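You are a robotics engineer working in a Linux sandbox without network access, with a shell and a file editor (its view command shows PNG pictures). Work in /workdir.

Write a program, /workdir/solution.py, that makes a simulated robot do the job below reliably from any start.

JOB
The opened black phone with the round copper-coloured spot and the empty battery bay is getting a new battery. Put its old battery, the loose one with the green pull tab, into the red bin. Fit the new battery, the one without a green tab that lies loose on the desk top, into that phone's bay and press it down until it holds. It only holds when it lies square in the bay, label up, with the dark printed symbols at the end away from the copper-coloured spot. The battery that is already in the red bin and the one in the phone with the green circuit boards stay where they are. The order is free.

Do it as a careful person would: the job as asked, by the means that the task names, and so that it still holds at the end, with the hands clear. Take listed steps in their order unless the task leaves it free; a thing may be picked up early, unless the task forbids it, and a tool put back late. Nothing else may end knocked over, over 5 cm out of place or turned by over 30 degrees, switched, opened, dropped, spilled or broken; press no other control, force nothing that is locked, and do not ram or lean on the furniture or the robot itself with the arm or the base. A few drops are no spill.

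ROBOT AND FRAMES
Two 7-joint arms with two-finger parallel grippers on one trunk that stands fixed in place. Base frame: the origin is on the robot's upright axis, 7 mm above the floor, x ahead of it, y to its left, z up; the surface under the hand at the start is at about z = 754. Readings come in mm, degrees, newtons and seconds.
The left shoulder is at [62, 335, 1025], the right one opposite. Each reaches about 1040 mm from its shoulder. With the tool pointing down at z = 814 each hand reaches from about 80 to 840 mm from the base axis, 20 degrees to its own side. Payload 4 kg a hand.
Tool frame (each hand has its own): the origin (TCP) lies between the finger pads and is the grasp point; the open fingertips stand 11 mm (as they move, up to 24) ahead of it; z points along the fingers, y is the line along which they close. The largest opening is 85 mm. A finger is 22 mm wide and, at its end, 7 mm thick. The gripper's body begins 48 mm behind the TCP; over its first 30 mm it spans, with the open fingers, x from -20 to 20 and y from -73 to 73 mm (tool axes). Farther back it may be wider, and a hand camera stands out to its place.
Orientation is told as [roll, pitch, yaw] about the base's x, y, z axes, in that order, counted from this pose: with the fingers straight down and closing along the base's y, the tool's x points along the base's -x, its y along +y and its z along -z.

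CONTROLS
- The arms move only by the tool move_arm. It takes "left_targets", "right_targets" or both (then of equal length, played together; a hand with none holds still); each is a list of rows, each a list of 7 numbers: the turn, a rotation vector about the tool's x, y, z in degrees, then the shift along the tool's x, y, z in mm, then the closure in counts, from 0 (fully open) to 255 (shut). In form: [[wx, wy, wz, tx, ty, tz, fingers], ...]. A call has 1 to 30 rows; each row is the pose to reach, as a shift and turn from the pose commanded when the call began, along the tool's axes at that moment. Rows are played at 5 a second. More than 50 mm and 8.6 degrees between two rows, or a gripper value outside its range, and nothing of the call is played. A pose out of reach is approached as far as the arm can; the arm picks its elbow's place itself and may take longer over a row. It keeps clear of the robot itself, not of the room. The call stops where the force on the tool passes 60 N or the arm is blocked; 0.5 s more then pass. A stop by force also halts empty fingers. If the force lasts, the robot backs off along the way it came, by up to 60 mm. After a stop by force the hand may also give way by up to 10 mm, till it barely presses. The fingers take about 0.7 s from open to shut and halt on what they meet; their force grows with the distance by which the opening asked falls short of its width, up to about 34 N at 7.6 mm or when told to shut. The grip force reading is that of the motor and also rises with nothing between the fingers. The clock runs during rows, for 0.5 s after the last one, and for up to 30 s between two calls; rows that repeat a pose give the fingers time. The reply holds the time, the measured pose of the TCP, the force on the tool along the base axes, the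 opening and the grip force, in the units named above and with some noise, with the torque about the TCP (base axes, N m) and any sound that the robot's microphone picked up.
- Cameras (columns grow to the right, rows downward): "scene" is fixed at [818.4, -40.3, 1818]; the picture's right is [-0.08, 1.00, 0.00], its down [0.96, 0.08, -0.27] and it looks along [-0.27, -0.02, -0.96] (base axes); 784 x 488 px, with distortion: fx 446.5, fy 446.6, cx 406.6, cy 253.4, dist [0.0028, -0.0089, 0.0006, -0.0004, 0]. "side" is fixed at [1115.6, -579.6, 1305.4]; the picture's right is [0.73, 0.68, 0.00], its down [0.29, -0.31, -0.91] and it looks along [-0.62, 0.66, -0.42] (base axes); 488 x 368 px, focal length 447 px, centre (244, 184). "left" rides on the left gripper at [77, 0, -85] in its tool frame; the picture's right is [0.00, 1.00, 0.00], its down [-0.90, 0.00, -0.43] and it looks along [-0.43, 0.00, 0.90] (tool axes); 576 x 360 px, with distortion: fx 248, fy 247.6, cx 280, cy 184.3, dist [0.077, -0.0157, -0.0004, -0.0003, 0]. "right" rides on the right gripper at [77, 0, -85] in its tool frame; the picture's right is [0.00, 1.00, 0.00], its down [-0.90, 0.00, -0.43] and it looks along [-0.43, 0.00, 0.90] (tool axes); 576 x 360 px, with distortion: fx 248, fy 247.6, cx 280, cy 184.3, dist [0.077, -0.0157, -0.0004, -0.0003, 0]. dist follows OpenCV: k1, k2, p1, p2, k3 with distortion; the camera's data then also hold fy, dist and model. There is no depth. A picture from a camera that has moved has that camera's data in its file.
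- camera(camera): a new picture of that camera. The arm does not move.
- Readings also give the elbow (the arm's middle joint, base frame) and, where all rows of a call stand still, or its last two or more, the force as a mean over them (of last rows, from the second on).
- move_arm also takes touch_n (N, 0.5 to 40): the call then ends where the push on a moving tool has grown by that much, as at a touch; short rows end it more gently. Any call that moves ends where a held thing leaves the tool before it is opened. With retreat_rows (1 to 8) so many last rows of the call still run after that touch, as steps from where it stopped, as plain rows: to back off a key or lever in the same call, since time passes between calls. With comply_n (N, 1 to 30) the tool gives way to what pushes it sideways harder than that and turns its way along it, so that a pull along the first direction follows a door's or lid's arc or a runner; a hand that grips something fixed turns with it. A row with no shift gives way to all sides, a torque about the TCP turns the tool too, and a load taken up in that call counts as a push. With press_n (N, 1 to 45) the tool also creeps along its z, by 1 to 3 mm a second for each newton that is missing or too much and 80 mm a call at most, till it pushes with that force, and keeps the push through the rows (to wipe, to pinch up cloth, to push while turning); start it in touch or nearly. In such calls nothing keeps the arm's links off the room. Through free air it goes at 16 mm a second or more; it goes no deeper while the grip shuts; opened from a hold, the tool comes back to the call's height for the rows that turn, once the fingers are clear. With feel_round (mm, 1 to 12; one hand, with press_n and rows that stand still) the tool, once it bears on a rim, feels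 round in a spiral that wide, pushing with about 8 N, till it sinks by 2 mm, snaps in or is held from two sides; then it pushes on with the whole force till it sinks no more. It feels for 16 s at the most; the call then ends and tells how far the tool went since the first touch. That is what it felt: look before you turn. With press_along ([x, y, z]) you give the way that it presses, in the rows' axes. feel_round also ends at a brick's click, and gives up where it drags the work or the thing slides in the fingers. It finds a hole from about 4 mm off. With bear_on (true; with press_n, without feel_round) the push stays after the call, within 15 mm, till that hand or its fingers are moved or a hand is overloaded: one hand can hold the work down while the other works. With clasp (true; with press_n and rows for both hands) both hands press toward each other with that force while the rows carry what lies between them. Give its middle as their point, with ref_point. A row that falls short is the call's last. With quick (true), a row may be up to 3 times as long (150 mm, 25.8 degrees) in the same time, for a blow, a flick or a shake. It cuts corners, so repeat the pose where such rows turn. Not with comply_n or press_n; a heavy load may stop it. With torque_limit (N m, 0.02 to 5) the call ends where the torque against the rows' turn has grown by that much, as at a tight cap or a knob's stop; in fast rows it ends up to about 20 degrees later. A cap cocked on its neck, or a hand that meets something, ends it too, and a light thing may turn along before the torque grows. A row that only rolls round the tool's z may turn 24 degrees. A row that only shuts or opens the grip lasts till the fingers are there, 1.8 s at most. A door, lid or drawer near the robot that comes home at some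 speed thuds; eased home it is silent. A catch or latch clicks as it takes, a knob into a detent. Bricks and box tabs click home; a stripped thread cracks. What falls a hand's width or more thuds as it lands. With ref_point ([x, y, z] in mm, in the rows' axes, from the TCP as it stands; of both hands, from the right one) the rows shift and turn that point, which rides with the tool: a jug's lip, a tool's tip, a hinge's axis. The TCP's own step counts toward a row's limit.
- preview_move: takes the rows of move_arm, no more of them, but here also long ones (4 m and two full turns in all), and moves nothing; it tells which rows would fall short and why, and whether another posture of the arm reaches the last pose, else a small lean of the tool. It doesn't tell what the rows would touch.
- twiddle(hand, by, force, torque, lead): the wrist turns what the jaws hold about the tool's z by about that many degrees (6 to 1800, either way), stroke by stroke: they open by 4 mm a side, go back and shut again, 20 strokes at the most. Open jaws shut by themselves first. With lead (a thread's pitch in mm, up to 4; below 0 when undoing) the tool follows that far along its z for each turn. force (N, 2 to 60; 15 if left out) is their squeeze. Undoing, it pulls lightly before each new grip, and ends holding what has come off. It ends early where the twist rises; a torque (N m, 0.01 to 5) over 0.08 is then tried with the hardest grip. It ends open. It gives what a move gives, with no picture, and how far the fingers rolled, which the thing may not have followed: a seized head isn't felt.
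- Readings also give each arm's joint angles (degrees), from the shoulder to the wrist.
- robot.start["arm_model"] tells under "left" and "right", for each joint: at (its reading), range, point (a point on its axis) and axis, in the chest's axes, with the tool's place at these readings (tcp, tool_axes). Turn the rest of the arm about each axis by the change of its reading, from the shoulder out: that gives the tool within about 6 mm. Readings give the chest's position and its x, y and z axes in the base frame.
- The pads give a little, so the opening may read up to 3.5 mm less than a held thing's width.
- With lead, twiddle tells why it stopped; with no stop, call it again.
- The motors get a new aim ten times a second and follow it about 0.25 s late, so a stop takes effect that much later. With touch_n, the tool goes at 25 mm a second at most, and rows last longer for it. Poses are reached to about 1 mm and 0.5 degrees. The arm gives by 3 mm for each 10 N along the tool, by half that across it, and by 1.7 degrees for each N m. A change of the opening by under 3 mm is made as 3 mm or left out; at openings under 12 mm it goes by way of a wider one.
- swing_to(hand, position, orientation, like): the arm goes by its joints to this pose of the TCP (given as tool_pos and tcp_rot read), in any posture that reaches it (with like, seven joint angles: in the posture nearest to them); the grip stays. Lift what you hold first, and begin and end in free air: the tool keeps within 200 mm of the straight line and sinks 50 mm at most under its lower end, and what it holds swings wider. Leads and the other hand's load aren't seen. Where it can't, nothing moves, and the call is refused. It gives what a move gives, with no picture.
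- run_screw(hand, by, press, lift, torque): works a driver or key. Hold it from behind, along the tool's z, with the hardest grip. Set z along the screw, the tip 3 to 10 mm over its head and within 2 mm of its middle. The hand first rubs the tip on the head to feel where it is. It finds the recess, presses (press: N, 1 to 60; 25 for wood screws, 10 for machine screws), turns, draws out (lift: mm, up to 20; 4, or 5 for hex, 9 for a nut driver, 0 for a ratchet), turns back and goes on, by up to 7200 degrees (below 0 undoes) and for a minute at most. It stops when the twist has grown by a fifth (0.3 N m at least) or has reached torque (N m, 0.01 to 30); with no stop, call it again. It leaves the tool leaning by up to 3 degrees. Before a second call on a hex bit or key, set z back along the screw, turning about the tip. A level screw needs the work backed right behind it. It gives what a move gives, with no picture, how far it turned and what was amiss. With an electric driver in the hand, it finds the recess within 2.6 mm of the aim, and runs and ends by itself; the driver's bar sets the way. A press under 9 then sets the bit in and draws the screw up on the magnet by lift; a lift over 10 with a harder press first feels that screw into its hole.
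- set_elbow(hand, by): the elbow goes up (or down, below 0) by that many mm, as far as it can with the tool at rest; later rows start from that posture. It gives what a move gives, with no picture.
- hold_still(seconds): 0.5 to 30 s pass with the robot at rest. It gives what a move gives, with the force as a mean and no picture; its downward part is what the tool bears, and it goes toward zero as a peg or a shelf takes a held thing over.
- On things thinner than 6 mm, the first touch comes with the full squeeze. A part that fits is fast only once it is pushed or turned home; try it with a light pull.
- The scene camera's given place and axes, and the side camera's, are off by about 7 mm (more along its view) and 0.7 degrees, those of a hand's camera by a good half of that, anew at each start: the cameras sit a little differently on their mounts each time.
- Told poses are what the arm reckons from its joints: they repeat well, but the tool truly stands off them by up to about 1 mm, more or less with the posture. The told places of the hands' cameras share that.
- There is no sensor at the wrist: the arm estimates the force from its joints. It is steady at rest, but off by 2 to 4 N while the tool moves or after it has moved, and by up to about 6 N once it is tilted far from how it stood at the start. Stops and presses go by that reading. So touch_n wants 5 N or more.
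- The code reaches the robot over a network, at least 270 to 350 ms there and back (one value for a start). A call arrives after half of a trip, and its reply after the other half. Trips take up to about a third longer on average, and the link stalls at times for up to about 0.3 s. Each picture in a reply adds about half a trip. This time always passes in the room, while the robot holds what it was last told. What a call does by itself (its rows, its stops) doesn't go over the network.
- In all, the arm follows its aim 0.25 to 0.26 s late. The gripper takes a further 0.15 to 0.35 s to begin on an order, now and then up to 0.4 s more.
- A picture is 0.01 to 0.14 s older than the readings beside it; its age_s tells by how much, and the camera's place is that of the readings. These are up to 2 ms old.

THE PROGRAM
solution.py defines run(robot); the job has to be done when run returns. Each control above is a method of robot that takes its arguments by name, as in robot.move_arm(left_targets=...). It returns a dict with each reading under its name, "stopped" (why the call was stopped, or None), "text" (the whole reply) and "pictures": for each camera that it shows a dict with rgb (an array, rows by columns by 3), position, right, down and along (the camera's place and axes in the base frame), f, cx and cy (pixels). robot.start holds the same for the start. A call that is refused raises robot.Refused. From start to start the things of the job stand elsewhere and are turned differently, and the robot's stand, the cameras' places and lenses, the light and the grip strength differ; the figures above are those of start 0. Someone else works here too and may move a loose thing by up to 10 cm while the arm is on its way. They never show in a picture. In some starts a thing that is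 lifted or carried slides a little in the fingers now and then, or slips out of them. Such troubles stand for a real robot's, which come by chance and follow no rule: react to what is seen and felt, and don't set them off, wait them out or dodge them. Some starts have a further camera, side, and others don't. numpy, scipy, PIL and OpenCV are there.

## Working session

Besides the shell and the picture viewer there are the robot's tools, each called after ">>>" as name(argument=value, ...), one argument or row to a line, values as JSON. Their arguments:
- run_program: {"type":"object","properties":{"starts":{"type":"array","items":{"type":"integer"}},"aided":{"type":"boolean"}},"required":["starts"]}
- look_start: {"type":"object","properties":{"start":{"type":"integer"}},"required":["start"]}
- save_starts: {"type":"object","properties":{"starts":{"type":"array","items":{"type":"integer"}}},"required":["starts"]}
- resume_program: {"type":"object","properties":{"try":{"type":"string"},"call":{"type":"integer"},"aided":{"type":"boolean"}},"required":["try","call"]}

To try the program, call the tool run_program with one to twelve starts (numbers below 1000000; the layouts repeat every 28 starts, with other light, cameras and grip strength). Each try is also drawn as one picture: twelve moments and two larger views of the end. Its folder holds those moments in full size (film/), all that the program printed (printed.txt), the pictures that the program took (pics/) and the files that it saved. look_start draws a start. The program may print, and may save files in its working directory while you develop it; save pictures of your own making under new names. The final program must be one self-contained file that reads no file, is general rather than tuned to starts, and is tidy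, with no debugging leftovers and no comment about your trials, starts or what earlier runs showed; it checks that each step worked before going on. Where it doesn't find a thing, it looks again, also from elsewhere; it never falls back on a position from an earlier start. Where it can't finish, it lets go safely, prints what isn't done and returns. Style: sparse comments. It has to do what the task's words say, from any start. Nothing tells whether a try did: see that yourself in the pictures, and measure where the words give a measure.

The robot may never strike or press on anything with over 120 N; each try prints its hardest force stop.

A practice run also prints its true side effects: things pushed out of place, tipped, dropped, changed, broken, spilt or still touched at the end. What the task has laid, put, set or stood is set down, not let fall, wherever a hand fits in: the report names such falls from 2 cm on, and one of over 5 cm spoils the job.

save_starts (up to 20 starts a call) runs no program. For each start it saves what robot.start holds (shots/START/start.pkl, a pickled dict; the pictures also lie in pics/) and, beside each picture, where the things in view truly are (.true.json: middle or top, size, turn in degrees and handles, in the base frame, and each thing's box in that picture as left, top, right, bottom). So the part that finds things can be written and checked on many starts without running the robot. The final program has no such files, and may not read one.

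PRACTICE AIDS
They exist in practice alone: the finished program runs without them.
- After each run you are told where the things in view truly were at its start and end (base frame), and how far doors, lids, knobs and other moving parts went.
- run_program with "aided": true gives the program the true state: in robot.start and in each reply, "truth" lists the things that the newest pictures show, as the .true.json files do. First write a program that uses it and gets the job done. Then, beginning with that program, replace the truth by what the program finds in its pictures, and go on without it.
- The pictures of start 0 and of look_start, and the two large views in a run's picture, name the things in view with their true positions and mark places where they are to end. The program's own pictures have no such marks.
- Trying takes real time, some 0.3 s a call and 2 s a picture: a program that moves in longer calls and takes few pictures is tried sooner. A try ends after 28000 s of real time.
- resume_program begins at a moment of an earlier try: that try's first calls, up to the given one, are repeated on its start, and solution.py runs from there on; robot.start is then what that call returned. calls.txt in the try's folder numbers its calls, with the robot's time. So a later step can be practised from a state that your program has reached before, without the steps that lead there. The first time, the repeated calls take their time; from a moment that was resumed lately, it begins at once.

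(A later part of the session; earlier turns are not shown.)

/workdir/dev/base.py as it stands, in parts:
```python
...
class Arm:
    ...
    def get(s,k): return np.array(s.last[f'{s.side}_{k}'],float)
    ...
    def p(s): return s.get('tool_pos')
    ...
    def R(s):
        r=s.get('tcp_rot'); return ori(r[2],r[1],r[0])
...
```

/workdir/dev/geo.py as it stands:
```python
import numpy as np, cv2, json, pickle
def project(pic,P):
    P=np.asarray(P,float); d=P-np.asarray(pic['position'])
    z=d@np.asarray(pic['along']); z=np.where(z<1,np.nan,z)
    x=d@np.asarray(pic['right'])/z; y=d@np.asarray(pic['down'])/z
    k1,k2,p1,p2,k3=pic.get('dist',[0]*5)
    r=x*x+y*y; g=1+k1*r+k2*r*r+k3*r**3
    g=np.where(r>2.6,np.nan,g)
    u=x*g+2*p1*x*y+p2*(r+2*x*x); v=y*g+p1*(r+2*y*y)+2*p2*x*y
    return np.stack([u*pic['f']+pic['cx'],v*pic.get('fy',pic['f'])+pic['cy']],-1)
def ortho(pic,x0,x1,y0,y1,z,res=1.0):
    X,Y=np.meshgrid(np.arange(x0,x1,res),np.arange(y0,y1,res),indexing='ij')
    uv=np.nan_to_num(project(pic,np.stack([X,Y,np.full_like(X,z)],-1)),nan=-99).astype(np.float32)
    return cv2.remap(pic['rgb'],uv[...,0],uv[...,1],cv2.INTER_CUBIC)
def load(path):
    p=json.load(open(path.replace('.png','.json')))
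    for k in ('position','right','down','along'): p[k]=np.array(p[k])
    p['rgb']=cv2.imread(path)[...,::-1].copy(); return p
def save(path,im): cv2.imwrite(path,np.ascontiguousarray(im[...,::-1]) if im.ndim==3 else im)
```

View /tmp/m.png

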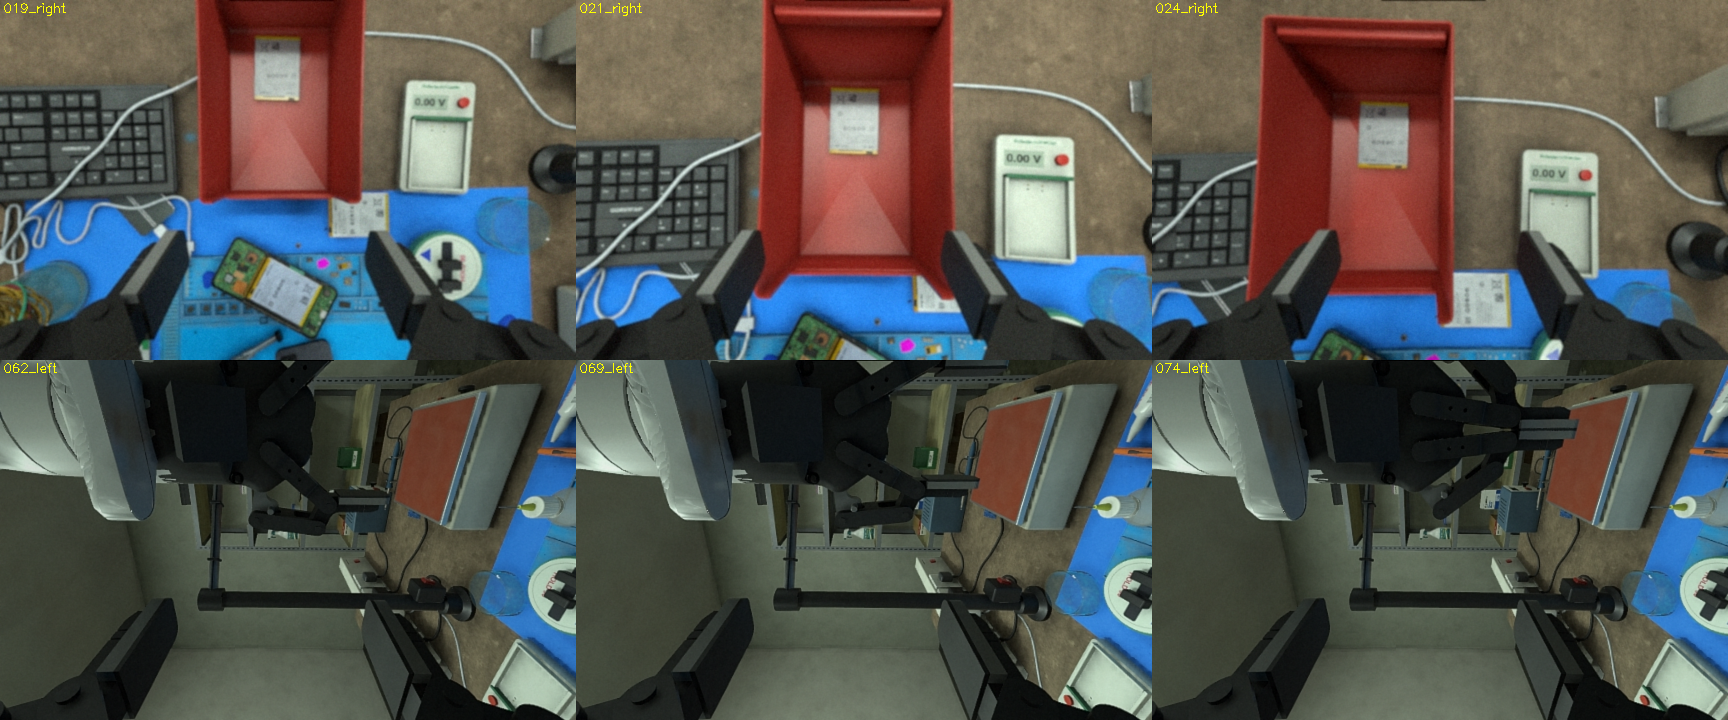

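```bash
cd /workdir/dev; cat > p0_geometry.py <<'E'
"""Swap a phone's battery: the old one goes into the red bin, the new one into the phone's bay."""
import cv2
import numpy as np
from scipy.ndimage import gaussian_filter1d, map_coordinates
from scipy.optimize import least_squares
from scipy.spatial.transform import Rotation

UP = np.array([0.0, 0.0, 1.0])
TOOL_DOWN = np.diag([-1.0, 1.0, -1.0])
NOMINAL_DESK = 760.0


class Trouble(Exception):
    """A step did not work."""


# ---------------------------------------------------------------- geometry

def turn(vector):
    return Rotation.from_rotvec(np.asarray(vector, float), degrees=True).as_matrix()


def turn_vector(matrix):
    return Rotation.from_matrix(matrix).as_rotvec(degrees=True)


def wrap(angle):
    return (angle + 180.0) % 360.0 - 180.0


def heading(vector):
    return float(np.degrees(np.arctan2(vector[1], vector[0])))


class Pose:
    def __init__(self, p=(0, 0, 0), R=None):
        self.p = np.array(p, float)
        self.R = np.eye(3) if R is None else R

    @staticmethod
    def flat(x, y, z, yaw):
        return Pose((x, y, z), turn(UP * yaw))

    def __matmul__(self, other):
        return Pose(self(other.p), self.R @ other.R)

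    def __call__(self, points):
        return np.asarray(points, float) @ self.R.T + self.p

    def inverse(self):
        return Pose(-self.R.T @ self.p, self.R.T)

    def shifted(self, by):
        return Pose(self.p + by, self.R)

    def at_height(self, z):
        return Pose((self.p[0], self.p[1], z), self.R)

    @property
    def yaw(self):
        return heading(self.R[:, 0])

    @property
    def tilt(self):
        return float(np.degrees(np.arccos(min(1.0, abs(self.R[2, 2])))))


class View:
    """A picture with its camera; mount corrects the camera's told place."""

    def __init__(self, picture, mount=None):
        axes = np.column_stack([picture[k] for k in ("right", "down", "along")])
        self.told = Pose(picture["position"], Rotation.from_matrix(axes).as_matrix())
        self.pose = self.told @ (mount or Pose())
        self.rgb = np.ascontiguousarray(picture["rgb"], np.uint8)
        self.focal = np.array([picture["f"], picture.get("fy", picture["f"])], float)
        self.centre = np.array([picture["cx"], picture["cy"]], float)
        self.dist = np.array(picture.get("dist", np.zeros(5)), float)
        self.clear = np.ones(self.rgb.shape[:2], np.uint8)

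    def _distort(self, xy):
        k1, k2, p1, p2, k3 = self.dist
        x, y = xy[..., 0], xy[..., 1]
        r = np.minimum(x * x + y * y, 3.0)
        gain = 1 + r * (k1 + r * (k2 + r * k3))
        return np.stack([x * gain + 2 * p1 * x * y + p2 * (r + 2 * x * x),
                         y * gain + 2 * p2 * x * y + p1 * (r + 2 * y * y)], -1)

    def project(self, points):
        local = self.pose.inverse()(points)
        xy = np.clip(local[..., :2] / np.maximum(local[..., 2:], 1e-3), -4, 4)
        return self._distort(xy) * self.focal + self.centre

    def undistort(self, pixels):
        seen = (np.asarray(pixels, float) - self.centre) / self.focal
        xy = seen.copy()
        for _ in range(10):
            xy += seen - self._distort(xy)
        return xy

    def sees(self, points):
        uv = self.project(points)
        return map_coordinates(self.clear, [uv[..., 1], uv[..., 0]], order=0) > 0

    def sample(self, points, image=None):
        """Colours at a 2D array of points, and which of them are in clear view."""
        uv = self.project(points).astype(np.float32)
        colours = cv2.remap(self.rgb if image is None else image, uv, None, cv2.INTER_LINEAR,
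                            borderMode=cv2.BORDER_REPLICATE)
        return colours, cv2.remap(self.clear, uv, None, cv2.INTER_NEAREST) > 0


def grid(pose, half_x, half_y, step):
    """Points of a pose's xy plane; rows run along its x, columns along its y."""
    nx, ny = int(half_x / step), int(half_y / step)
    x, y = np.meshgrid(np.arange(-nx, nx + 1) * step, np.arange(-ny, ny + 1) * step, indexing="ij")
    return pose(np.stack([x, y, np.zeros_like(x)], -1))


# ---------------------------------------------------------------- hand camera calibration

def local_contrast(rgb, valid):
    grey = np.log(rgb.astype(np.float32).mean(-1) + 25)
    weight = valid.astype(np.float32)
    mean = cv2.GaussianBlur(grey * weight, (0, 0), 9) / (cv2.GaussianBlur(weight, (0, 0), 9) + 1e-4)
    detail = cv2.GaussianBlur((grey - mean) * weight, (0, 0), 0.9)
    return np.clip(128 + 130 * detail, 0, 255).astype(np.uint8)


def track_desk(views, plane):
    """Follows desk features from the first view into the others; gives rays and which are seen."""
    points = grid(plane, 220, 280, 1.0)
    images, masks = [], []
    for view in views:
        rgb, valid = view.sample(points)
        images.append(local_contrast(rgb, valid))
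        masks.append(cv2.erode(valid.astype(np.uint8), np.ones((17, 17), np.uint8), borderValue=0))
    corners = cv2.goodFeaturesToTrack(images[0], 600, 0.01, 7, mask=masks[0], blockSize=7)
    if corners is None:
        raise Trouble("the hand camera shows no features")
    rays, seen = [], []
    for view, image, mask in zip(views, images, masks):
        flow = dict(winSize=(15, 15), maxLevel=2)
        there, ok, _ = cv2.calcOpticalFlowPyrLK(images[0], image, corners, None, **flow)
        back, ok_back, _ = cv2.calcOpticalFlowPyrLK(image, images[0], there, None, **flow)
        at = there[:, 0, ::-1].T
        good = (ok & ok_back).ravel() > 0
        good &= np.linalg.norm(back - corners, axis=-1).ravel() < 0.5
        seen.append(good & (map_coordinates(mask, at, order=0) > 0))
        spots = np.stack([map_coordinates(points[..., k], at, order=1, mode="nearest") for k in range(3)], -1)
        rays.append(view.undistort(view.project(spots)))
    return np.array(rays), np.array(seen)


def calibrate(views, plane):
    """Finds the correction of a hand camera's mount and the desk's height from views of the desk."""
    rays, seen = track_desk(views, plane)

    def triangulate(x):
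        poses = [view.told @ Pose(x[:3], turn(x[3:])) for view in views]
        normal, target = 1e-9 * np.eye(3), 0
        for pose, xy, ok in zip(poses, rays, seen):
            d = np.column_stack([xy, np.ones(len(xy))]) @ pose.R.T
            d /= np.linalg.norm(d, axis=1, keepdims=True)
            across = (np.eye(3) - d[:, :, None] * d[:, None, :]) * ok[:, None, None]
            normal, target = normal + across, target + across @ pose.p
        points = np.linalg.solve(normal, target[..., None])[..., 0]
        local = np.array([pose.inverse()(points) for pose in poses])
        return points, (local[..., :2] / local[..., 2:] - rays) * seen[..., None] * views[0].focal

    def residuals(x):
        return np.concatenate([triangulate(x)[1][seen].ravel(), x[:3] / 8, x[3:]])

    x = np.zeros(6)
    for limit in (2.5, 1.2, 0.8, 0.8):
        enough = seen.sum(0) >= 3
        if enough.sum() < 30:
            raise Trouble("too few desk features to calibrate the hand camera")
        rays, seen = rays[:, enough], seen[:, enough]
        x = least_squares(residuals, x, loss="soft_l1", f_scale=0.4, max_nfev=15).x
        points, errors = triangulate(x)
        seen = seen & (np.linalg.norm(errors, axis=-1) < limit)
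    heights = points[np.abs(points[:, 2] - plane.p[2]) < 40, 2]
    if len(heights) < 20:
        raise Trouble("the desk top was not found")
    crowd = np.exp(-0.5 * (heights[:, None] - heights[None, :]) ** 2).sum(1)
    desk = heights[crowd > 0.6 * crowd.max()].min()
    return Pose(x[:3], turn(x[3:])), float(desk)


E
cat > t_cal.py <<'E'
from p0_geometry import *
import pickle,time
np.set_printoptions(suppress=True,precision=2,linewidth=150)
def save(path,im): cv2.imwrite(path,np.ascontiguousarray(im[...,::-1]) if im.ndim==3 else im)
def hv(p,m=None):
    v=View(p,m)
    cv2.fillPoly(v.clear,[np.array([[0,315],[70,295],[150,220],[200,220],[200,280],[150,360],[0,360]]),np.array([[576,305],[490,290],[400,220],[350,220],[350,280],[400,360],[576,360]])],0)
    return v
log=pickle.load(open('../runs/003_start0/log.pkl','rb'))
M={}
for side in ('right','left'):
    P=[p for p in log if p['tag']=='cal' and p['side']==side]
    for idx in ([0,3,4,5],[0,1,2,3],[4,3,5,6],[3,0,1,2,4,5,6],range(7)):
        t=time.time()
        m,z=calibrate([hv(P[i]) for i in idx],Pose((520,-80 if side=='right' else 80,760)))
        if __name__=='__main__': print(side,list(idx),m.p,turn_vector(m.R),round(z,2),round(time.time()-t,2))
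    M[side]=m
E
python3 t_cal.py
```

```text
right [0, 3, 4, 5] [ 1.38 -1.42 -0.14] [0.38 0.23 0.05] 753.21 0.22
right [0, 1, 2, 3] [ 0.72  0.01 -0.89] [ 0.4   0.44 -0.24] 756.46 0.15
right [4, 3, 5, 6] [ 0.93 -0.34 -0.63] [ 0.34  0.39 -0.38] 757.04 0.16
right [3, 0, 1, 2, 4, 5, 6] [ 1.25 -0.01 -0.89] [ 0.43  0.32 -0.24] 756.41 0.26
right [0, 1, 2, 3, 4, 5, 6] [ 1.08 -0.03 -1.1 ] [ 0.43  0.36 -0.26] 756.35 0.3
left [0, 3, 4, 5] [ 4.95  0.61 -0.25] [ 0.17 -0.14 -0.1 ] 762.35 0.19
left [0, 1, 2, 3] [ 4.6  -1.37  5.31] [ 0.23  0.06 -0.67] 757.28 0.16
left [4, 3, 5, 6] [ 4.3  -1.73  4.51] [ 0.2   0.1  -0.53] 754.93 0.21
left [3, 0, 1, 2, 4, 5, 6] [ 4.34 -1.7   4.99] [ 0.19  0.08 -0.6 ] 755.5 0.28
left [0, 1, 2, 3, 4, 5, 6] [ 4.42 -1.64  4.97] [ 0.2   0.06 -0.61] 756.92 0.27
```

```bash
cd /workdir/dev; cat > t_m.py <<'E'
from t_cal import *
from geo import load
def ruled(v,pose,hx,hy,st,gam=1.0,tick=5):
    im,_=v.sample(grid(pose,hx,hy,st)); im=(255*(im/255.)**gam).astype(np.uint8)
    for x in range(-int(hx//tick)*tick,int(hx)+1,tick):
        r=int((x+hx)/st); cv2.line(im,(0,r),(10,r),(255,255,0),1)
        if x%(2*tick)==0: cv2.putText(im,str(x),(12,r+4),0,0.35,(255,255,0),1)
    for y in range(-int(hy//tick)*tick,int(hy)+1,tick):
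        c=int((y+hy)/st); cv2.line(im,(c,0),(c,10),(255,255,0),1)
        if y%(2*tick)==0: cv2.putText(im,str(y),(c-8,22),0,0.35,(255,255,0),1)
    return im
if __name__=='__main__':
    ph=Pose.flat(397,15,762.5,63)
    a=ruled(View(load('../runs/002_start0/pics/025_right.png'),M['right']),ph,88,44,1/6,0.6)
    b=ruled(View(load('../runs/002_start0/pics/029_left.png'),M['left']),ph,88,44,1/6,0.6)
    c=ruled(View(load('../runs/002_start0/pics/004_left.png'),M['left']),Pose.flat(509,153,758.2,3),88,40,1/6,0.9)
    save('/tmp/m.png',np.hstack([a,b,c]))
E
python3 t_m.py
```

```text
(no output)
```

View /tmp/m.png

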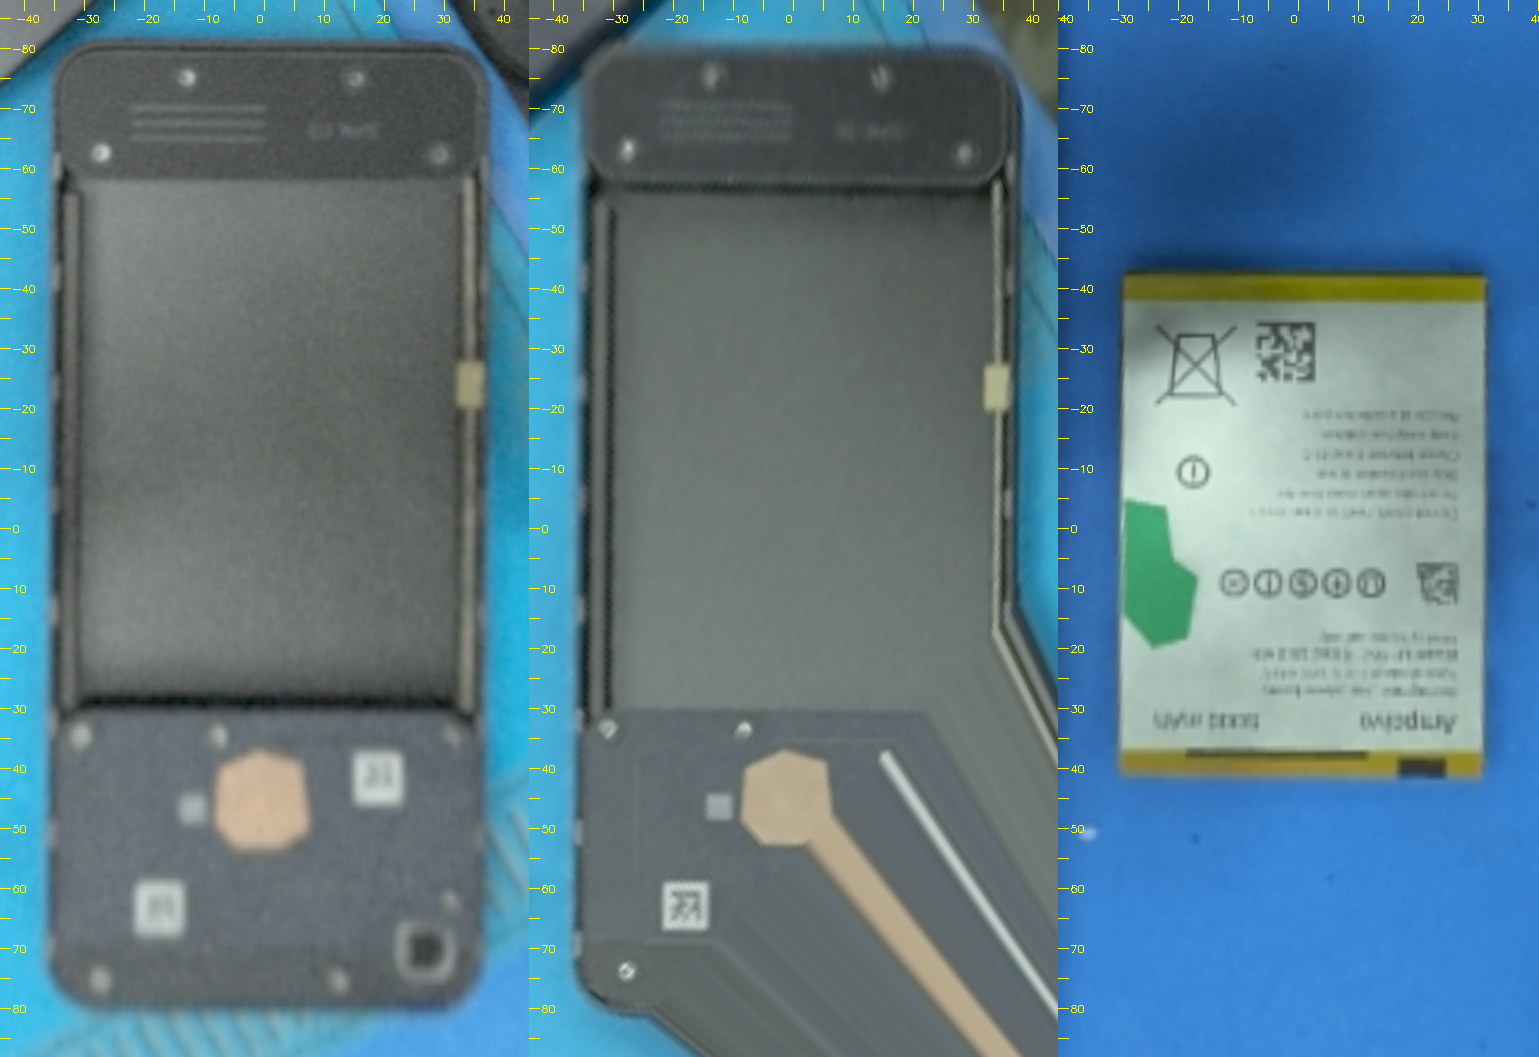

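```bash
cd /workdir/dev; cat > t_m2.py <<'E'
from t_m import *
B=[p for p in log if p['tag']=='bin']
a=ruled(View(B[2],M['right']),Pose.flat(834,-42,881,2),130,85,1/3,0.7,10)
b=ruled(View(B[3],M['right']),Pose.flat(834,-42,881,2),130,85,1/3,0.7,10)
c=ruled(View(B[1],M['right']),Pose.flat(834,-42,759,2),130,85,1/3,0.7,10)
G=[]
for tag in ('grip0','grip70'):
    p=[p for p in log if p['tag']==tag][0]
    R=turn(UP*-89)@TOOL_DOWN
    pose=Pose([451.9,-201.1,1045.6],np.column_stack([R[:,2],R[:,1],-R[:,0]]))@Pose((-40,40,0))
    G.append(ruled(View(p,M['left']),pose,65,50,1/3,0.45)[:390])
save('/tmp/m.png',np.hstack([a[:780],b[:780],c[:780],np.vstack(G)]))
E
python3 t_m2.py
```

```text
(no output)
```

View /tmp/m.png

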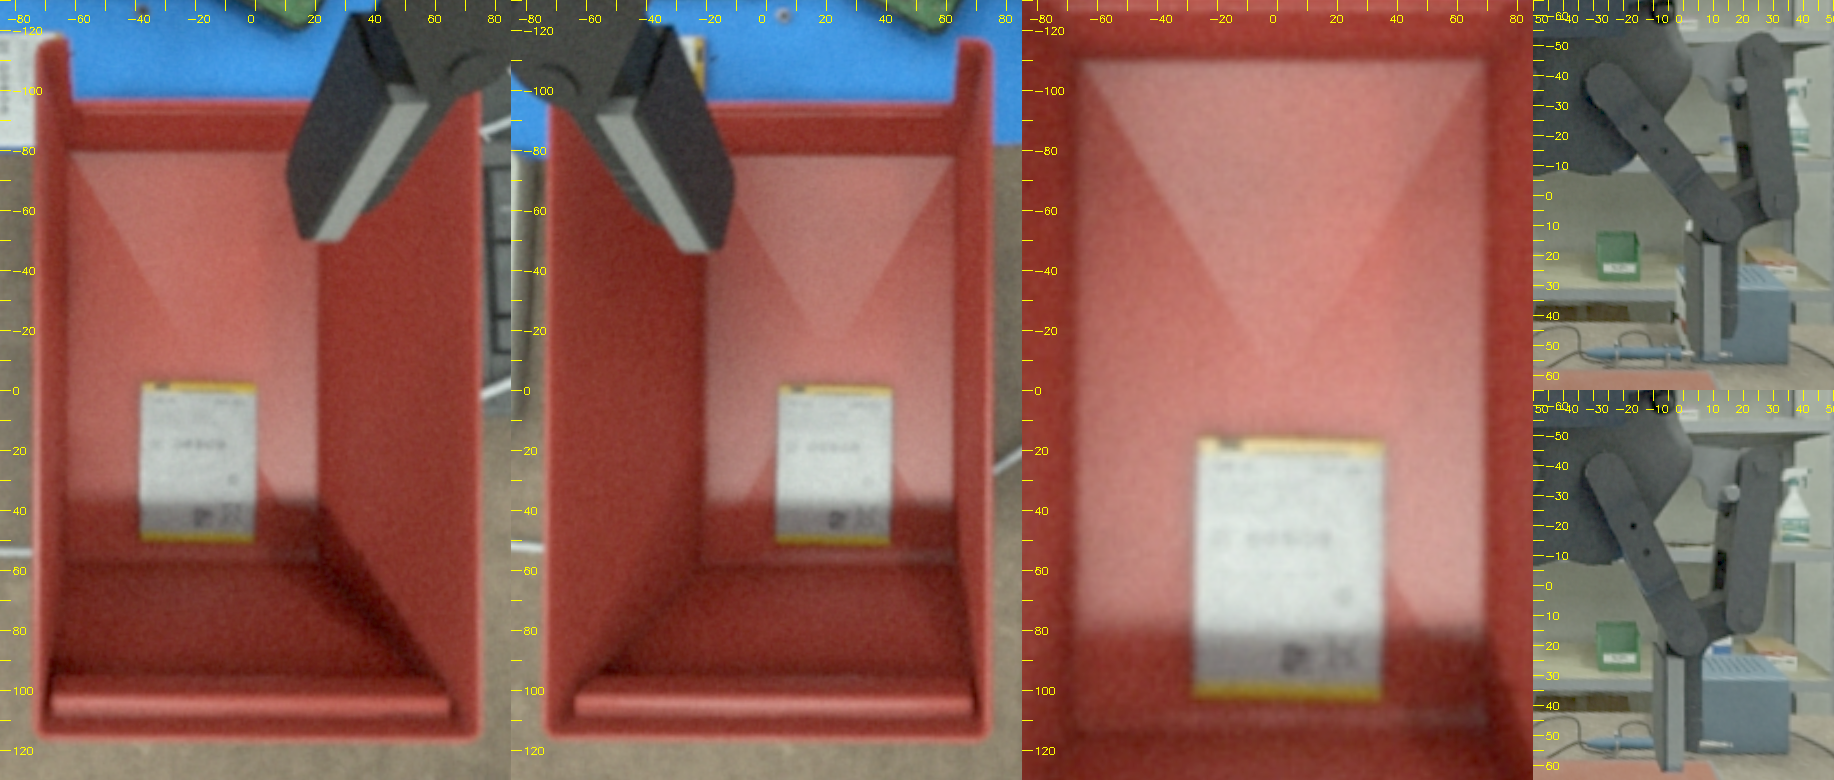

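```bash
cd /workdir/dev; cat > p1_vision.py <<'E'
# ---------------------------------------------------------------- what the things look like

def whiteness(rgb):
    return rgb.min(-1)


def brightness(rgb):
    return rgb.max(-1)


def warmth(rgb):
    return np.maximum(rgb[..., 0] - rgb[..., 2], 0)


def coolness(rgb):
    return (rgb[..., 1] + rgb[..., 2]) / 2 - rgb[..., 0]


def greyness(rgb):
    return rgb.mean(-1)


def redness(rgb):
    share = (rgb[..., 0] - rgb[..., 1] - np.abs(rgb[..., 1] - rgb[..., 2]) / 2) / (rgb[..., 0] + 15)
    return 400 * np.clip(share, 0.1, 0.4)


def outline(x, y, half_x, half_y):
    return np.array([(x - half_x, y - half_y), (x + half_x, y - half_y),
                     (x + half_x, y + half_y), (x - half_x, y + half_y)])


def edge(channel, a, b, count, z=0.0):
    """Sample points of an edge; the channel is higher on the left of the way from a to b."""
    a, b = np.array([*a, z], float), np.array([*b, z], float)
    points = a + ((np.arange(count) + 0.5) / count)[:, None] * (b - a)
    return channel, points, np.cross(b - a, UP) / np.linalg.norm(b - a)


def edges_round(channel, corners, count):
    return [edge(channel, a + 0.12 * (b - a), b - 0.12 * (b - a), count)
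            for a, b in zip(corners, np.roll(corners, -1, axis=0))]


class Shape:
    """A flat thing seen from above: its coloured patches, and the edges by which it is measured."""

    def __init__(self, half, patches, edges, channels):
        self.half, self.patches, self.edges, self.channels = half, patches, edges, channels

    def draw(self, half_x, half_y, step, yaw=0.0):
        fine = 4
        rows, cols = 2 * int(half_x / step) + 1, 2 * int(half_y / step) + 1
        canvas = np.full((rows * fine, cols * fine, 3), (40, 130, 170), np.uint8)
        for corners, colour in self.patches:
            at = (corners @ turn(UP * yaw)[:2, :2].T / step + (rows / 2, cols / 2)) * fine - 0.5
            cv2.fillPoly(canvas, [np.round(at[:, ::-1] * 16).astype(np.int32)], colour, shift=4)
        return cv2.resize(canvas, (cols, rows), interpolation=cv2.INTER_AREA).astype(np.float32)

    def features(self, rgb):
        return np.dstack([weight * channel(rgb) for channel, weight in self.channels])


# A battery's frame lies in the middle of its label, with x pointing away from the printed symbols.
BATTERY_WIDTH, BATTERY_THICKNESS = 61.5, 4.4
LABEL = outline(0, 0, 37.3, 30.5)
BATTERY = Shape(
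    half=(42.0, BATTERY_WIDTH / 2),
    patches=[(outline(0, 0, 42, 30.7), (190, 170, 50)), (LABEL, (210, 210, 210)),
             (outline(-29, -2.4, 5, 5), (130, 130, 130)), (outline(-26.5, -18.2, 6, 4.5), (160, 160, 160)),
             (outline(9.5, 0, 2.3, 13.7), (165, 165, 165)), (outline(9.7, 22.5, 3.3, 3.3), (140, 140, 140)),
             (outline(40.3, 20, 1.5, 4), (60, 60, 60))],
    edges=edges_round(whiteness, LABEL, 20),
    channels=[(whiteness, 1.0), (warmth, 2.0)])

# The phone's frame lies in the middle of its top, with x pointing toward the copper spot.
COPPER = np.array([(36.9, -0.9), (39.5, -7.4), (48.8, -8.2), (53.2, -4.0), (53.2, 2.4), (48.6, 7.5), (38.9, 6.0)])
STICKERS = [outline(41.6, 18.7, 4.1, 4.0), outline(63.2, -17.7, 4.1, 4.0)]
TAPE = outline(-23.8, 34.0, 3.8, 2.0)
PHONE = Shape(
    half=(81.0, 36.5),
    patches=[(outline(0, 0, 81, 36.5), (50, 50, 52)), (outline(-13.7, 0.6, 43.5, 32), (65, 65, 65)),
             (COPPER, (205, 150, 115)), (TAPE, (140, 135, 90)), (outline(46.6, -12.1, 2.2, 2.2), (130, 135, 130)),
             *[(sticker, (175, 175, 175)) for sticker in STICKERS]],
    edges=[edge(coolness, (70, -36.5), (-70, -36.5), 28), edge(coolness, (-70, 36.5), (70, 36.5), 28),
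           edge(coolness, (81, 26), (81, -26), 12), edge(coolness, (-81, -26), (-81, 26), 12),
           *edges_round(greyness, COPPER, 2), *edges_round(greyness, TAPE, 2),
           *[e for sticker in STICKERS for e in edges_round(greyness, sticker, 3)]],
    channels=[(whiteness, 1.5), (warmth, 4.0), (brightness, 1.0)])
PHONE_THICKNESS = 7.0
BAY = Pose((-13.7, 0.6, 0.0))

# The bin's frame lies in the middle of its rim, with x pointing away from its low front wall.
BIN_HALF, BIN_INSIDE, BIN_HEIGHT, BIN_FRONT = (117.0, 75.0), (111.0, 69.0), 126.0, 66.0
BIN_EDGES = [edge(redness, (-105, -75), (105, -75), 30), edge(redness, (105, 75), (-105, 75), 30),
             edge(redness, (117, -65), (117, 65), 20),
             edge(redness, (-117, 55), (-117, -55), 12, BIN_FRONT - BIN_HEIGHT)]


# ---------------------------------------------------------------- finding and measuring

def find_edges(view, edges, pose, reach):
    """Looks across each model edge; gives the model points, their normals and the pixels found."""
    rgb = view.rgb.astype(np.float32)
    images = {channel: channel(rgb) for channel in {e[0] for e in edges}}
    found, visible = [], 0
    for channel, points, normal in edges:
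        at, across = pose(points), pose.R @ normal
        along = pose.R @ np.cross(UP, normal)
        pixel = 1 / max(np.linalg.norm(view.project(at.mean(0) + across) - view.project(at.mean(0))), 0.2)
        offsets = np.arange(-reach - 2 * pixel, reach + 2 * pixel, pixel / 4)
        lines = at[:, None] + offsets[:, None] * across
        strips = [view.sample(lines + k * pixel * along, images[channel]) for k in (-1, 0, 1)]
        clear = strips[1][1].all(1)
        fall = -gaussian_filter1d(sum(s[0] for s in strips) / 3, 4.0, axis=1, order=1, mode="nearest") * 4
        visible += clear.sum()
        for i in np.flatnonzero(clear):
            k = int(fall[i].argmax())
            if 0 < k < len(offsets) - 1 and fall[i, k] > 4:
                a, b, c = fall[i, k - 1:k + 2]
                shift = offsets[k] + pixel / 8 * (a - c) / min(a - 2 * b + c, -1e-9)
                found.append([*points[i], *normal, *view.project(at[i] + shift * across)])
    found = np.array(found).reshape(-1, 8)
    return found[:, :3], found[:, 3:6], found[:, 6:], visible


def fit(views, edges, pose, reaches, height_play=1.0, tilt_play=0.01):
    """Moves a pose till the model's edges lie on those in the pictures; also gives the share that do."""
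    play = np.array([50, 50, height_play, tilt_play, tilt_play, 30], float)

    def moved(x):
        return pose @ Pose(x[:3] * play[:3], turn(x[3:] * play[3:]))

    def misses(x):
        now, out = moved(x), []
        for view, (points, normals, pixels, _) in zip(views, found):
            at = view.project(now(points))
            along = view.project(now(points + np.cross(UP, normals))) - at
            along /= np.linalg.norm(along, axis=1, keepdims=True) + 1e-9
            out.append((pixels - at)[:, 0] * along[:, 1] - (pixels - at)[:, 1] * along[:, 0])
        return np.concatenate(out)

    x = np.zeros(6)
    for reach in reaches:
        found = [find_edges(view, edges, moved(x), reach) for view in views]
        if sum(len(f[0]) for f in found) < 12:
            return pose, 0.0
        for scale in (2.0 * reach, reach, 0.4 * reach):
            weights = 1 / np.sqrt(1 + (misses(x) / max(scale, 0.5)) ** 4)
            x = least_squares(lambda x: np.concatenate([misses(x) * weights, x]), x, max_nfev=4).x
    return moved(x), float((np.abs(misses(x)) < 1.0).sum() / sum(f[3] for f in found))


def search(view, shape, plane, half, count):
    """The places in a square of a plane that look most like a shape."""
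    step, radius = 2.5, np.hypot(*shape.half) + 6
    points = grid(plane, half + radius, half + radius, step)
    rgb, valid = view.sample(grid(plane, half + radius + step, half + radius + step, step / 2))
    start = (len(rgb) - 2 * len(points) + 1) // 2
    pick = (slice(start, start + 2 * len(points) - 1, 2),) * 2
    image = shape.features(cv2.blur(rgb, (3, 3))[pick].astype(np.float32)) * valid[pick][..., None]
    best, best_yaw = np.full(image.shape[:2], -1.0), np.zeros(image.shape[:2])
    for yaw in range(0, 360, 8):
        extent = np.abs(turn(UP * yaw)[:2, :2]) @ shape.half + 6
        template = shape.features(shape.draw(*extent, step, yaw))
        score = cv2.matchTemplate(image, template, cv2.TM_CCOEFF_NORMED)
        score = np.pad(score, [(n // 2, n // 2) for n in template.shape[:2]], constant_values=-1)
        best_yaw[score > best] = yaw
        best = np.maximum(best, score)
    best[~valid[pick]] = -1
    places = []
    while len(places) < count and best.max() > 0.3:
        at = np.unravel_index(best.argmax(), best.shape)
        places.append(Pose.flat(*points[at], best_yaw[at]))
        best[np.linalg.norm(points - points[at], axis=-1) < 45] = -1
    return places


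def likeness(view, shape, pose, inset=(0.0, 2.0)):
    """Correlation between a shape's face and the picture at that pose."""
    half = np.subtract(shape.half, inset)
    seen, valid = view.sample(grid(pose, *half, 1.0))
    if valid.mean() < 0.4:
        return 0.0
    blur = max(1.0, 0.8 * np.linalg.norm(view.pose.p - pose.p) / view.focal[0])
    weight = valid[..., None].astype(np.float32).repeat(3, -1)
    details = []
    for image, sigma in ((seen.astype(np.float32), 1.0), (shape.draw(*half, 1.0), blur)):
        shading = cv2.GaussianBlur(image * weight, (0, 0), 10) / (cv2.GaussianBlur(weight, (0, 0), 10) + 1e-6)
        details.append((cv2.GaussianBlur(image, (0, 0), sigma) - shading)[valid].ravel())
    a, b = details
    return float(a @ b / (np.linalg.norm(a) * np.linalg.norm(b) + 1e-6))


def colours_at(view, pose, x, y, half_x, half_y):
    rgb, valid = view.sample(grid(pose @ Pose((x, y, 0)), half_x, half_y, 1.0))
    return rgb[valid].astype(np.float32) if valid.mean() > 0.5 else None


def kind_of_battery(view, pose):
    """Tells 'old', 'new', 'binned' or 'fitted' (in a phone with boards), or None if too much is hidden."""
    label = colours_at(view, pose, -5, 5, 25, 18)
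    tab = colours_at(view, pose, 8, -25, 12, 9)
    around = [colours_at(view, pose, *box) for box in
              ((-53, 0, 6, 26), (56, 0, 8, 26), (0, -35, 36, 2), (0, 35, 36, 2))]
    if label is None or tab is None or any(part is None for part in around):
        return None
    white = np.percentile(label, 70, axis=0) + 1
    tab, around = tab / white * 200, [part / white * 200 for part in around]
    if sum((redness(part) > 90).mean() > 0.5 for part in around) >= 3:
        return "binned"
    boards = [((part[:, 1] > 1.08 * part[:, 0]) & (part[:, 1] > 1.25 * part[:, 2])
               & (part[:, 0] > 0.7 * part[:, 2])).mean() for part in around[:2]]
    if min(boards) > 0.12:
        return "fitted"
    green = (tab[:, 1] > tab[:, 0] + 25) & (tab[:, 1] - tab[:, 2] > 0.55 * (tab[:, 1] - tab[:, 0]))
    return "old" if green.mean() > 0.12 else "new"


def measure_battery(view, guess, reaches=(5, 2.5, 1.5), **play):
    """A battery's pose near a guess, turned by its printed symbols; None if none is there."""
    pose, share = fit([view], BATTERY.edges, guess, reaches, **play)
    if share < 0.6:
        return None
    pose = max((pose, pose @ Pose.flat(0, 0, 0, 180)), key=lambda p: likeness(view, BATTERY, p, (7, 4)))
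    return pose if likeness(view, BATTERY, pose) > 0.55 else None


def find_batteries(view, plane, half):
    poses = [measure_battery(view, guess, height_play=4.0) for guess in search(view, BATTERY, plane, half, 10)]
    return [(kind_of_battery(view, pose), pose) for pose in poses if pose]


def measure_phone(views, guess, reaches=(5, 2.5, 1.2), **play):
    pose, share = fit(views, PHONE.edges, guess, reaches, **play)
    return pose if share > 0.5 and likeness(views[-1], PHONE, pose, (4, 4)) > 0.55 else None


def find_phone(view, plane, half):
    guesses = search(view, PHONE, plane, half, 4)
    for guess in guesses + [guess @ Pose.flat(0, 0, 0, 180) for guess in guesses]:
        pose = measure_phone([view], guess, height_play=4.0)
        if pose:
            return pose
    return None


def find_bin(view, desk):
    """The bin's rough pose: the one whose silhouette best covers a red patch."""
    step = 3.0
    points = grid(Pose((650, 0, desk + BIN_HEIGHT)), 480, 650, step)
    rgb, valid = view.sample(points)
    red = ((redness(cv2.blur(rgb, (3, 3)).astype(np.float32)) > 100) & valid).astype(np.uint8)
    red = cv2.morphologyEx(red, cv2.MORPH_OPEN, np.ones((3, 3), np.uint8))
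    box = np.array([(*corner, z) for corner in outline(0, 0, *BIN_HALF) for z in (0, -BIN_HEIGHT)])

    def overlap(x, patch):
        rays = Pose.flat(x[0], x[1], desk + BIN_HEIGHT, x[2])(box) - view.pose.p
        shadow = view.pose.p + rays * (desk + BIN_HEIGHT - view.pose.p[2]) / rays[:, 2:]
        cells = np.round((shadow - points[0, 0])[:, 1::-1] / step * 16).astype(np.int32)
        model = cv2.fillConvexPoly(np.zeros_like(red), cv2.convexHull(cells), 1, shift=4) & valid
        return np.count_nonzero(model & patch) / np.count_nonzero(model | patch)

    best, best_score = None, 0.7
    for contour in cv2.findContours(red, cv2.RETR_EXTERNAL, cv2.CHAIN_APPROX_SIMPLE)[0]:
        patch = cv2.fillConvexPoly(np.zeros_like(red), cv2.convexHull(contour), 1) & valid
        if patch.sum() * step ** 2 < 2.4 * BIN_HALF[0] * BIN_HALF[1]:
            continue
        middle = points[patch > 0].mean(0)
        x = max((np.array([*middle[:2], yaw]) for yaw in range(-90, 90, 15)), key=lambda x: overlap(x, patch))
        for size in (24, 24, 24, 12, 12, 12, 6, 6, 3, 3, 1.5):
            for axis in np.diag([1, 1, 0.4]):
                x = max((x + k * size * axis for k in (0, -1, 1)), key=lambda x: overlap(x, patch))
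        if overlap(x, patch) > best_score:
            best_score = overlap(x, patch)
            best = Pose.flat(x[0], x[1], desk + BIN_HEIGHT, wrap(2 * x[2]) / 2)
    return best


E
cat > build.sh <<'E'
#!/bin/bash
cd /workdir/dev; cat p[0-9]_*.py > sol.py
E
chmod +x build.sh; ./build.sh; cat > t_det.py <<'E'
from sol import *
import pickle,json,glob,time,sys
np.set_printoptions(suppress=True,precision=0,linewidth=200)
for s in range(int(sys.argv[1]),int(sys.argv[2])):
    d=pickle.load(open(f'../shots/{s}/start.pkl','rb'))
    T={t['name']:t for t in json.load(open(f'../shots/{s}/pics/000_scene.true.json'))['things']}
    tp=lambda n:Pose.flat(*T[n]['centre'],T[n]['yaw']+90)
    old,ph,bn=tp('green-tab battery'),tp('opened black phone'),tp('red battery bin')
    new=old@(Pose.flat(509,153,756,3).inverse()@Pose.flat(694,-158,756,93))
    fitd=old@(Pose.flat(509,153,756,3).inverse()@Pose.flat(587,-57,756,64))
    e=lambda a,b:'--' if a is None else f'{np.linalg.norm((a.p-b.p)[:2]):.0f}/{wrap(a.yaw-b.yaw):.0f}'
    out=[]; t=time.time()
    for c in ('scene','right','left'):
        v=View(d['pictures'][c])
        if c!='scene': cv2.fillPoly(v.clear,[np.array([[0,315],[70,295],[150,220],[200,220],[200,280],[150,360],[0,360]]),np.array([[576,305],[490,290],[400,220],[350,220],[350,280],[400,360],[576,360]])],0)
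        B=find_batteries(v,Pose((580,0,764)),350)
        ref=dict(old=old,new=new,fitted=fitd,binned=bn@Pose.flat(58,4,0,180))
        out.append(' '.join(f'{k[0]}{e(p,ref[k])}' if k else '?' for k,p in sorted(B,key=lambda b:str(b[0])))+' P'+e(find_phone(v,Pose((580,0,769)),350),ph)+' B'+e(find_bin(v,760),bn))
    print(s,' | '.join(out),round(time.time()-t,1))
E
(OMP_NUM_THREADS=1 python3 t_det.py 0 14 > /tmp/a.txt & OMP_NUM_THREADS=1 python3 t_det.py 14 28 > /tmp/b.txt; wait); cat /tmp/a.txt /tmp/b.txt
```

```text
0 b4/-2 f4/-1 P5/-0 B3/-0 | n142/-29 P7/-1 B42/-0 |  P5/-1 B67/-6 5.5
1 b6/-0 f13/1 n350/-90 n13/0 P15/1 B8/1 | n144/-28 o7/0 P5/0 B16/-0 | ? n364/-90 n149/-29 P4/0 B38/-2 5.8
2 b16/-2 f20/-1 n17/-1 P24/-1 B13/-1 | n141/-29 P8/-0 B16/-0 | ? f3/-0 n363/-90 P3/-0 B31/-3 5.8
3 b3/0 f3/0 n3/0 P4/0 B4/1 | b13/-1 f8/-1 n11/1 o8/-1 P7/-1 B642/-87 | ? n365/-90 n152/-29 P4/-0 B29/-8 6.0
4 b8/-1 f5/0 n5/0 P4/1 B8/0 | ? n9/-1 P5/-0 B18/-3 | f3/-0 n366/-90 P5/0 B25/-2 5.9
5 b21/-0 f18/1 P22/1 B17/2 | n149/-29 P4/-0 B633/93 | f4/-0 P2/-0 B-- 5.8
6 b13/0 f13/0 P13/0 B12/1 | f4/0 n358/-90 P4/0 B13/0 | f4/1 n364/-90 P7/0 B-- 5.6
7 b12/-1 f9/-1 P6/-1 B10/-1 | ? o4/-1 P5/-0 B18/1 | o11/-1 P9/-1 B25/-2 5.8
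8 f12/-1 n10/-1 o17/-1 P15/-0 B5/-0 | ? f4/-0 n6/0 o2/-1 P5/-0 B45/4 | n364/-90 P1/-0 B71/-3 5.7
9 b5/-1 f4/-0 n3/-0 o5/-0 P4/0 B5/0 | b7/-0 n144/-29 P5/-0 B28/-1 | f6/0 o6/0 P5/-1 B21/-5 6.0
10 b22/-1 f20/0 n20/0 o24/0 P19/1 B24/1 | n14/0 n135/-29 o14/-1 P12/-0 B28/-2 | n366/-90 n146/-29 P5/-1 B55/-2 5.8
11 f4/0 n1/-1 o8/0 P7/1 B4/1 | n2/-1 n145/-29 P2/-0 B41/-1 | ? n369/-89 P7/-0 B46/-1 5.5
12 f13/-0 n14/-0 P11/-1 B15/-0 | f4/-0 n10/-1 n364/-91 P5/-1 B11/0 | ? n367/-91 P6/-1 B-- 5.5
13 b16/-1 f12/-1 P8/-1 B16/-0 | ? o7/-1 P5/-1 B28/-3 | f7/-1 P9/-1 B-- 5.8
14 f7/1 n5/1 P12/1 B5/1 | ? P7/1 B12/2 |  P4/-0 B28/-3 5.6
15 b15/-1 f15/-0 P16/1 B13/-1 | b4/-1 n141/-29 P8/0 B31/1 | f8/-0 P9/-0 B-- 5.7
16 b7/-0 f7/1 n5/0 P10/1 B4/0 | b9/-1 f5/-0 n5/-0 n366/-90 P5/-0 B22/-0 | ? n364/-90 P3/-0 B-- 5.7
17 b5/-0 f5/0 P6/1 B3/0 | b7/1 f3/1 P4/1 B40/3 | ? f6/-0 o11/-0 P10/-1 B6/-7 5.8
18 b16/-1 f18/0 P19/0 B13/1 | b3/-0 n144/-29 P5/-0 B34/1 | f7/0 P6/0 B-- 5.9
19 b15/-1 f13/-0 P12/-0 B13/-0 | f1/1 n366/-89 P6/1 B648/84 | b1/1 n144/-28 P1/0 B45/-3 5.9
20 b5/-1 f10/-1 n7/-0 n370/-91 P11/0 B4/-0 | f7/-0 n8/-1 o6/-1 P6/-0 B36/-0 | n143/-30 o6/-1 P6/-1 B11/-1 5.8
21 b4/-0 f1/0 n1/-0 n363/-90 P2/0 B6/2 | f4/1 P5/0 B29/3 | n363/-90 n151/-29 P3/-0 B46/-1 5.9
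22 b6/-2 f10/-1 n11/-1 n369/-91 P10/1 B4/-1 | b8/-1 f6/-1 n353/-91 P6/-0 B19/-1 | f7/1 n365/-91 P6/0 B76/-5 5.7
23 b21/-1 f21/0 n19/-0 P24/0 B19/0 | b9/-0 f5/1 n8/-0 o4/-0 P9/0 B40/-2 | f6/-0 o4/-1 P3/-0 B-- 6.0
24 b13/-2 f15/-1 P16/0 B12/-2 | b7/-0 f7/-1 P5/1 B25/2 | f10/-2 n367/-90 P7/-0 B-- 5.8
25 b11/-1 f10/-0 n10/-1 P9/-1 B8/-1 | b4/-1 n5/-1 n150/-29 o5/-1 P4/-0 B4/-1 | f0/-0 n1/-0 o2/-0 P2/-0 B-- 5.5
26 b25/-1 f28/-0 n28/-1 P30/0 B24/0 | b10/-1 f7/-1 n14/-0 n353/-91 P6/-1 B40/2 | n362/-90 n143/-29 P4/-1 B67/-1 5.6
27 f10/-1 P7/-0 B9/-0 | f2/0 n364/-90 P2/-0 B7/0 | f10/-0 n360/-90 P8/-1 B-- 5.7
```

```bash
cd /workdir/dev; cat > t_det2.py <<'E'
from sol import *
import pickle,json,glob,time,sys
rows=[]
for s in (0,1,2,5,6,8,13,18):
    d=pickle.load(open(f'../shots/{s}/start.pkl','rb'))
    T={t['name']:t for t in json.load(open(f'../shots/{s}/pics/000_scene.true.json'))['things']}
    tp=lambda n:Pose.flat(*T[n]['centre'],T[n]['yaw']+90)
    old=tp('green-tab battery')
    new=old@(Pose.flat(509,153,756,3).inverse()@Pose.flat(694,-158,756,93))
    fitd=old@(Pose.flat(509,153,756,3).inverse()@Pose.flat(587,-57,756,64))
    row=[]
    for c in ('scene','right'):
        v=View(d['pictures'][c])
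        G=search(v,BATTERY,Pose((580,0,764)),350,10)
        for ref in (old,new,fitd):
            i=int(np.argmin([np.linalg.norm((g.p-ref.p)[:2]) for g in G])); g=G[i]
            p,sh=fit([v],BATTERY.edges,g,(5,2.5,1.5),4.0)
            if abs(wrap(p.yaw-ref.yaw))>90: p=p@Pose.flat(0,0,0,180)
            im=v.sample(grid(p,66,44,0.66))[0].copy()
            for k,t in enumerate((f'{s} #{i} sh{sh:.2f} L{likeness(v,BATTERY,p):.2f}',f'{likeness(v,BATTERY,p,(7,4)):.2f} {likeness(v,BATTERY,p@Pose.flat(0,0,0,180),(7,4)):.2f} {kind_of_battery(v,p)}')):
                cv2.putText(im,t,(1,10+k*186),0,0.38,(0,0,0),3);cv2.putText(im,t,(1,10+k*186),0,0.38,(255,255,0),1)
            row.append(im)
    rows.append(np.hstack(row))
cv2.imwrite('/tmp/m.png',np.hstack([np.vstack(rows[:4]),np.vstack(rows[4:])])[...,::-1])
E
python3 t_det2.py
```

```text
(no output)
```

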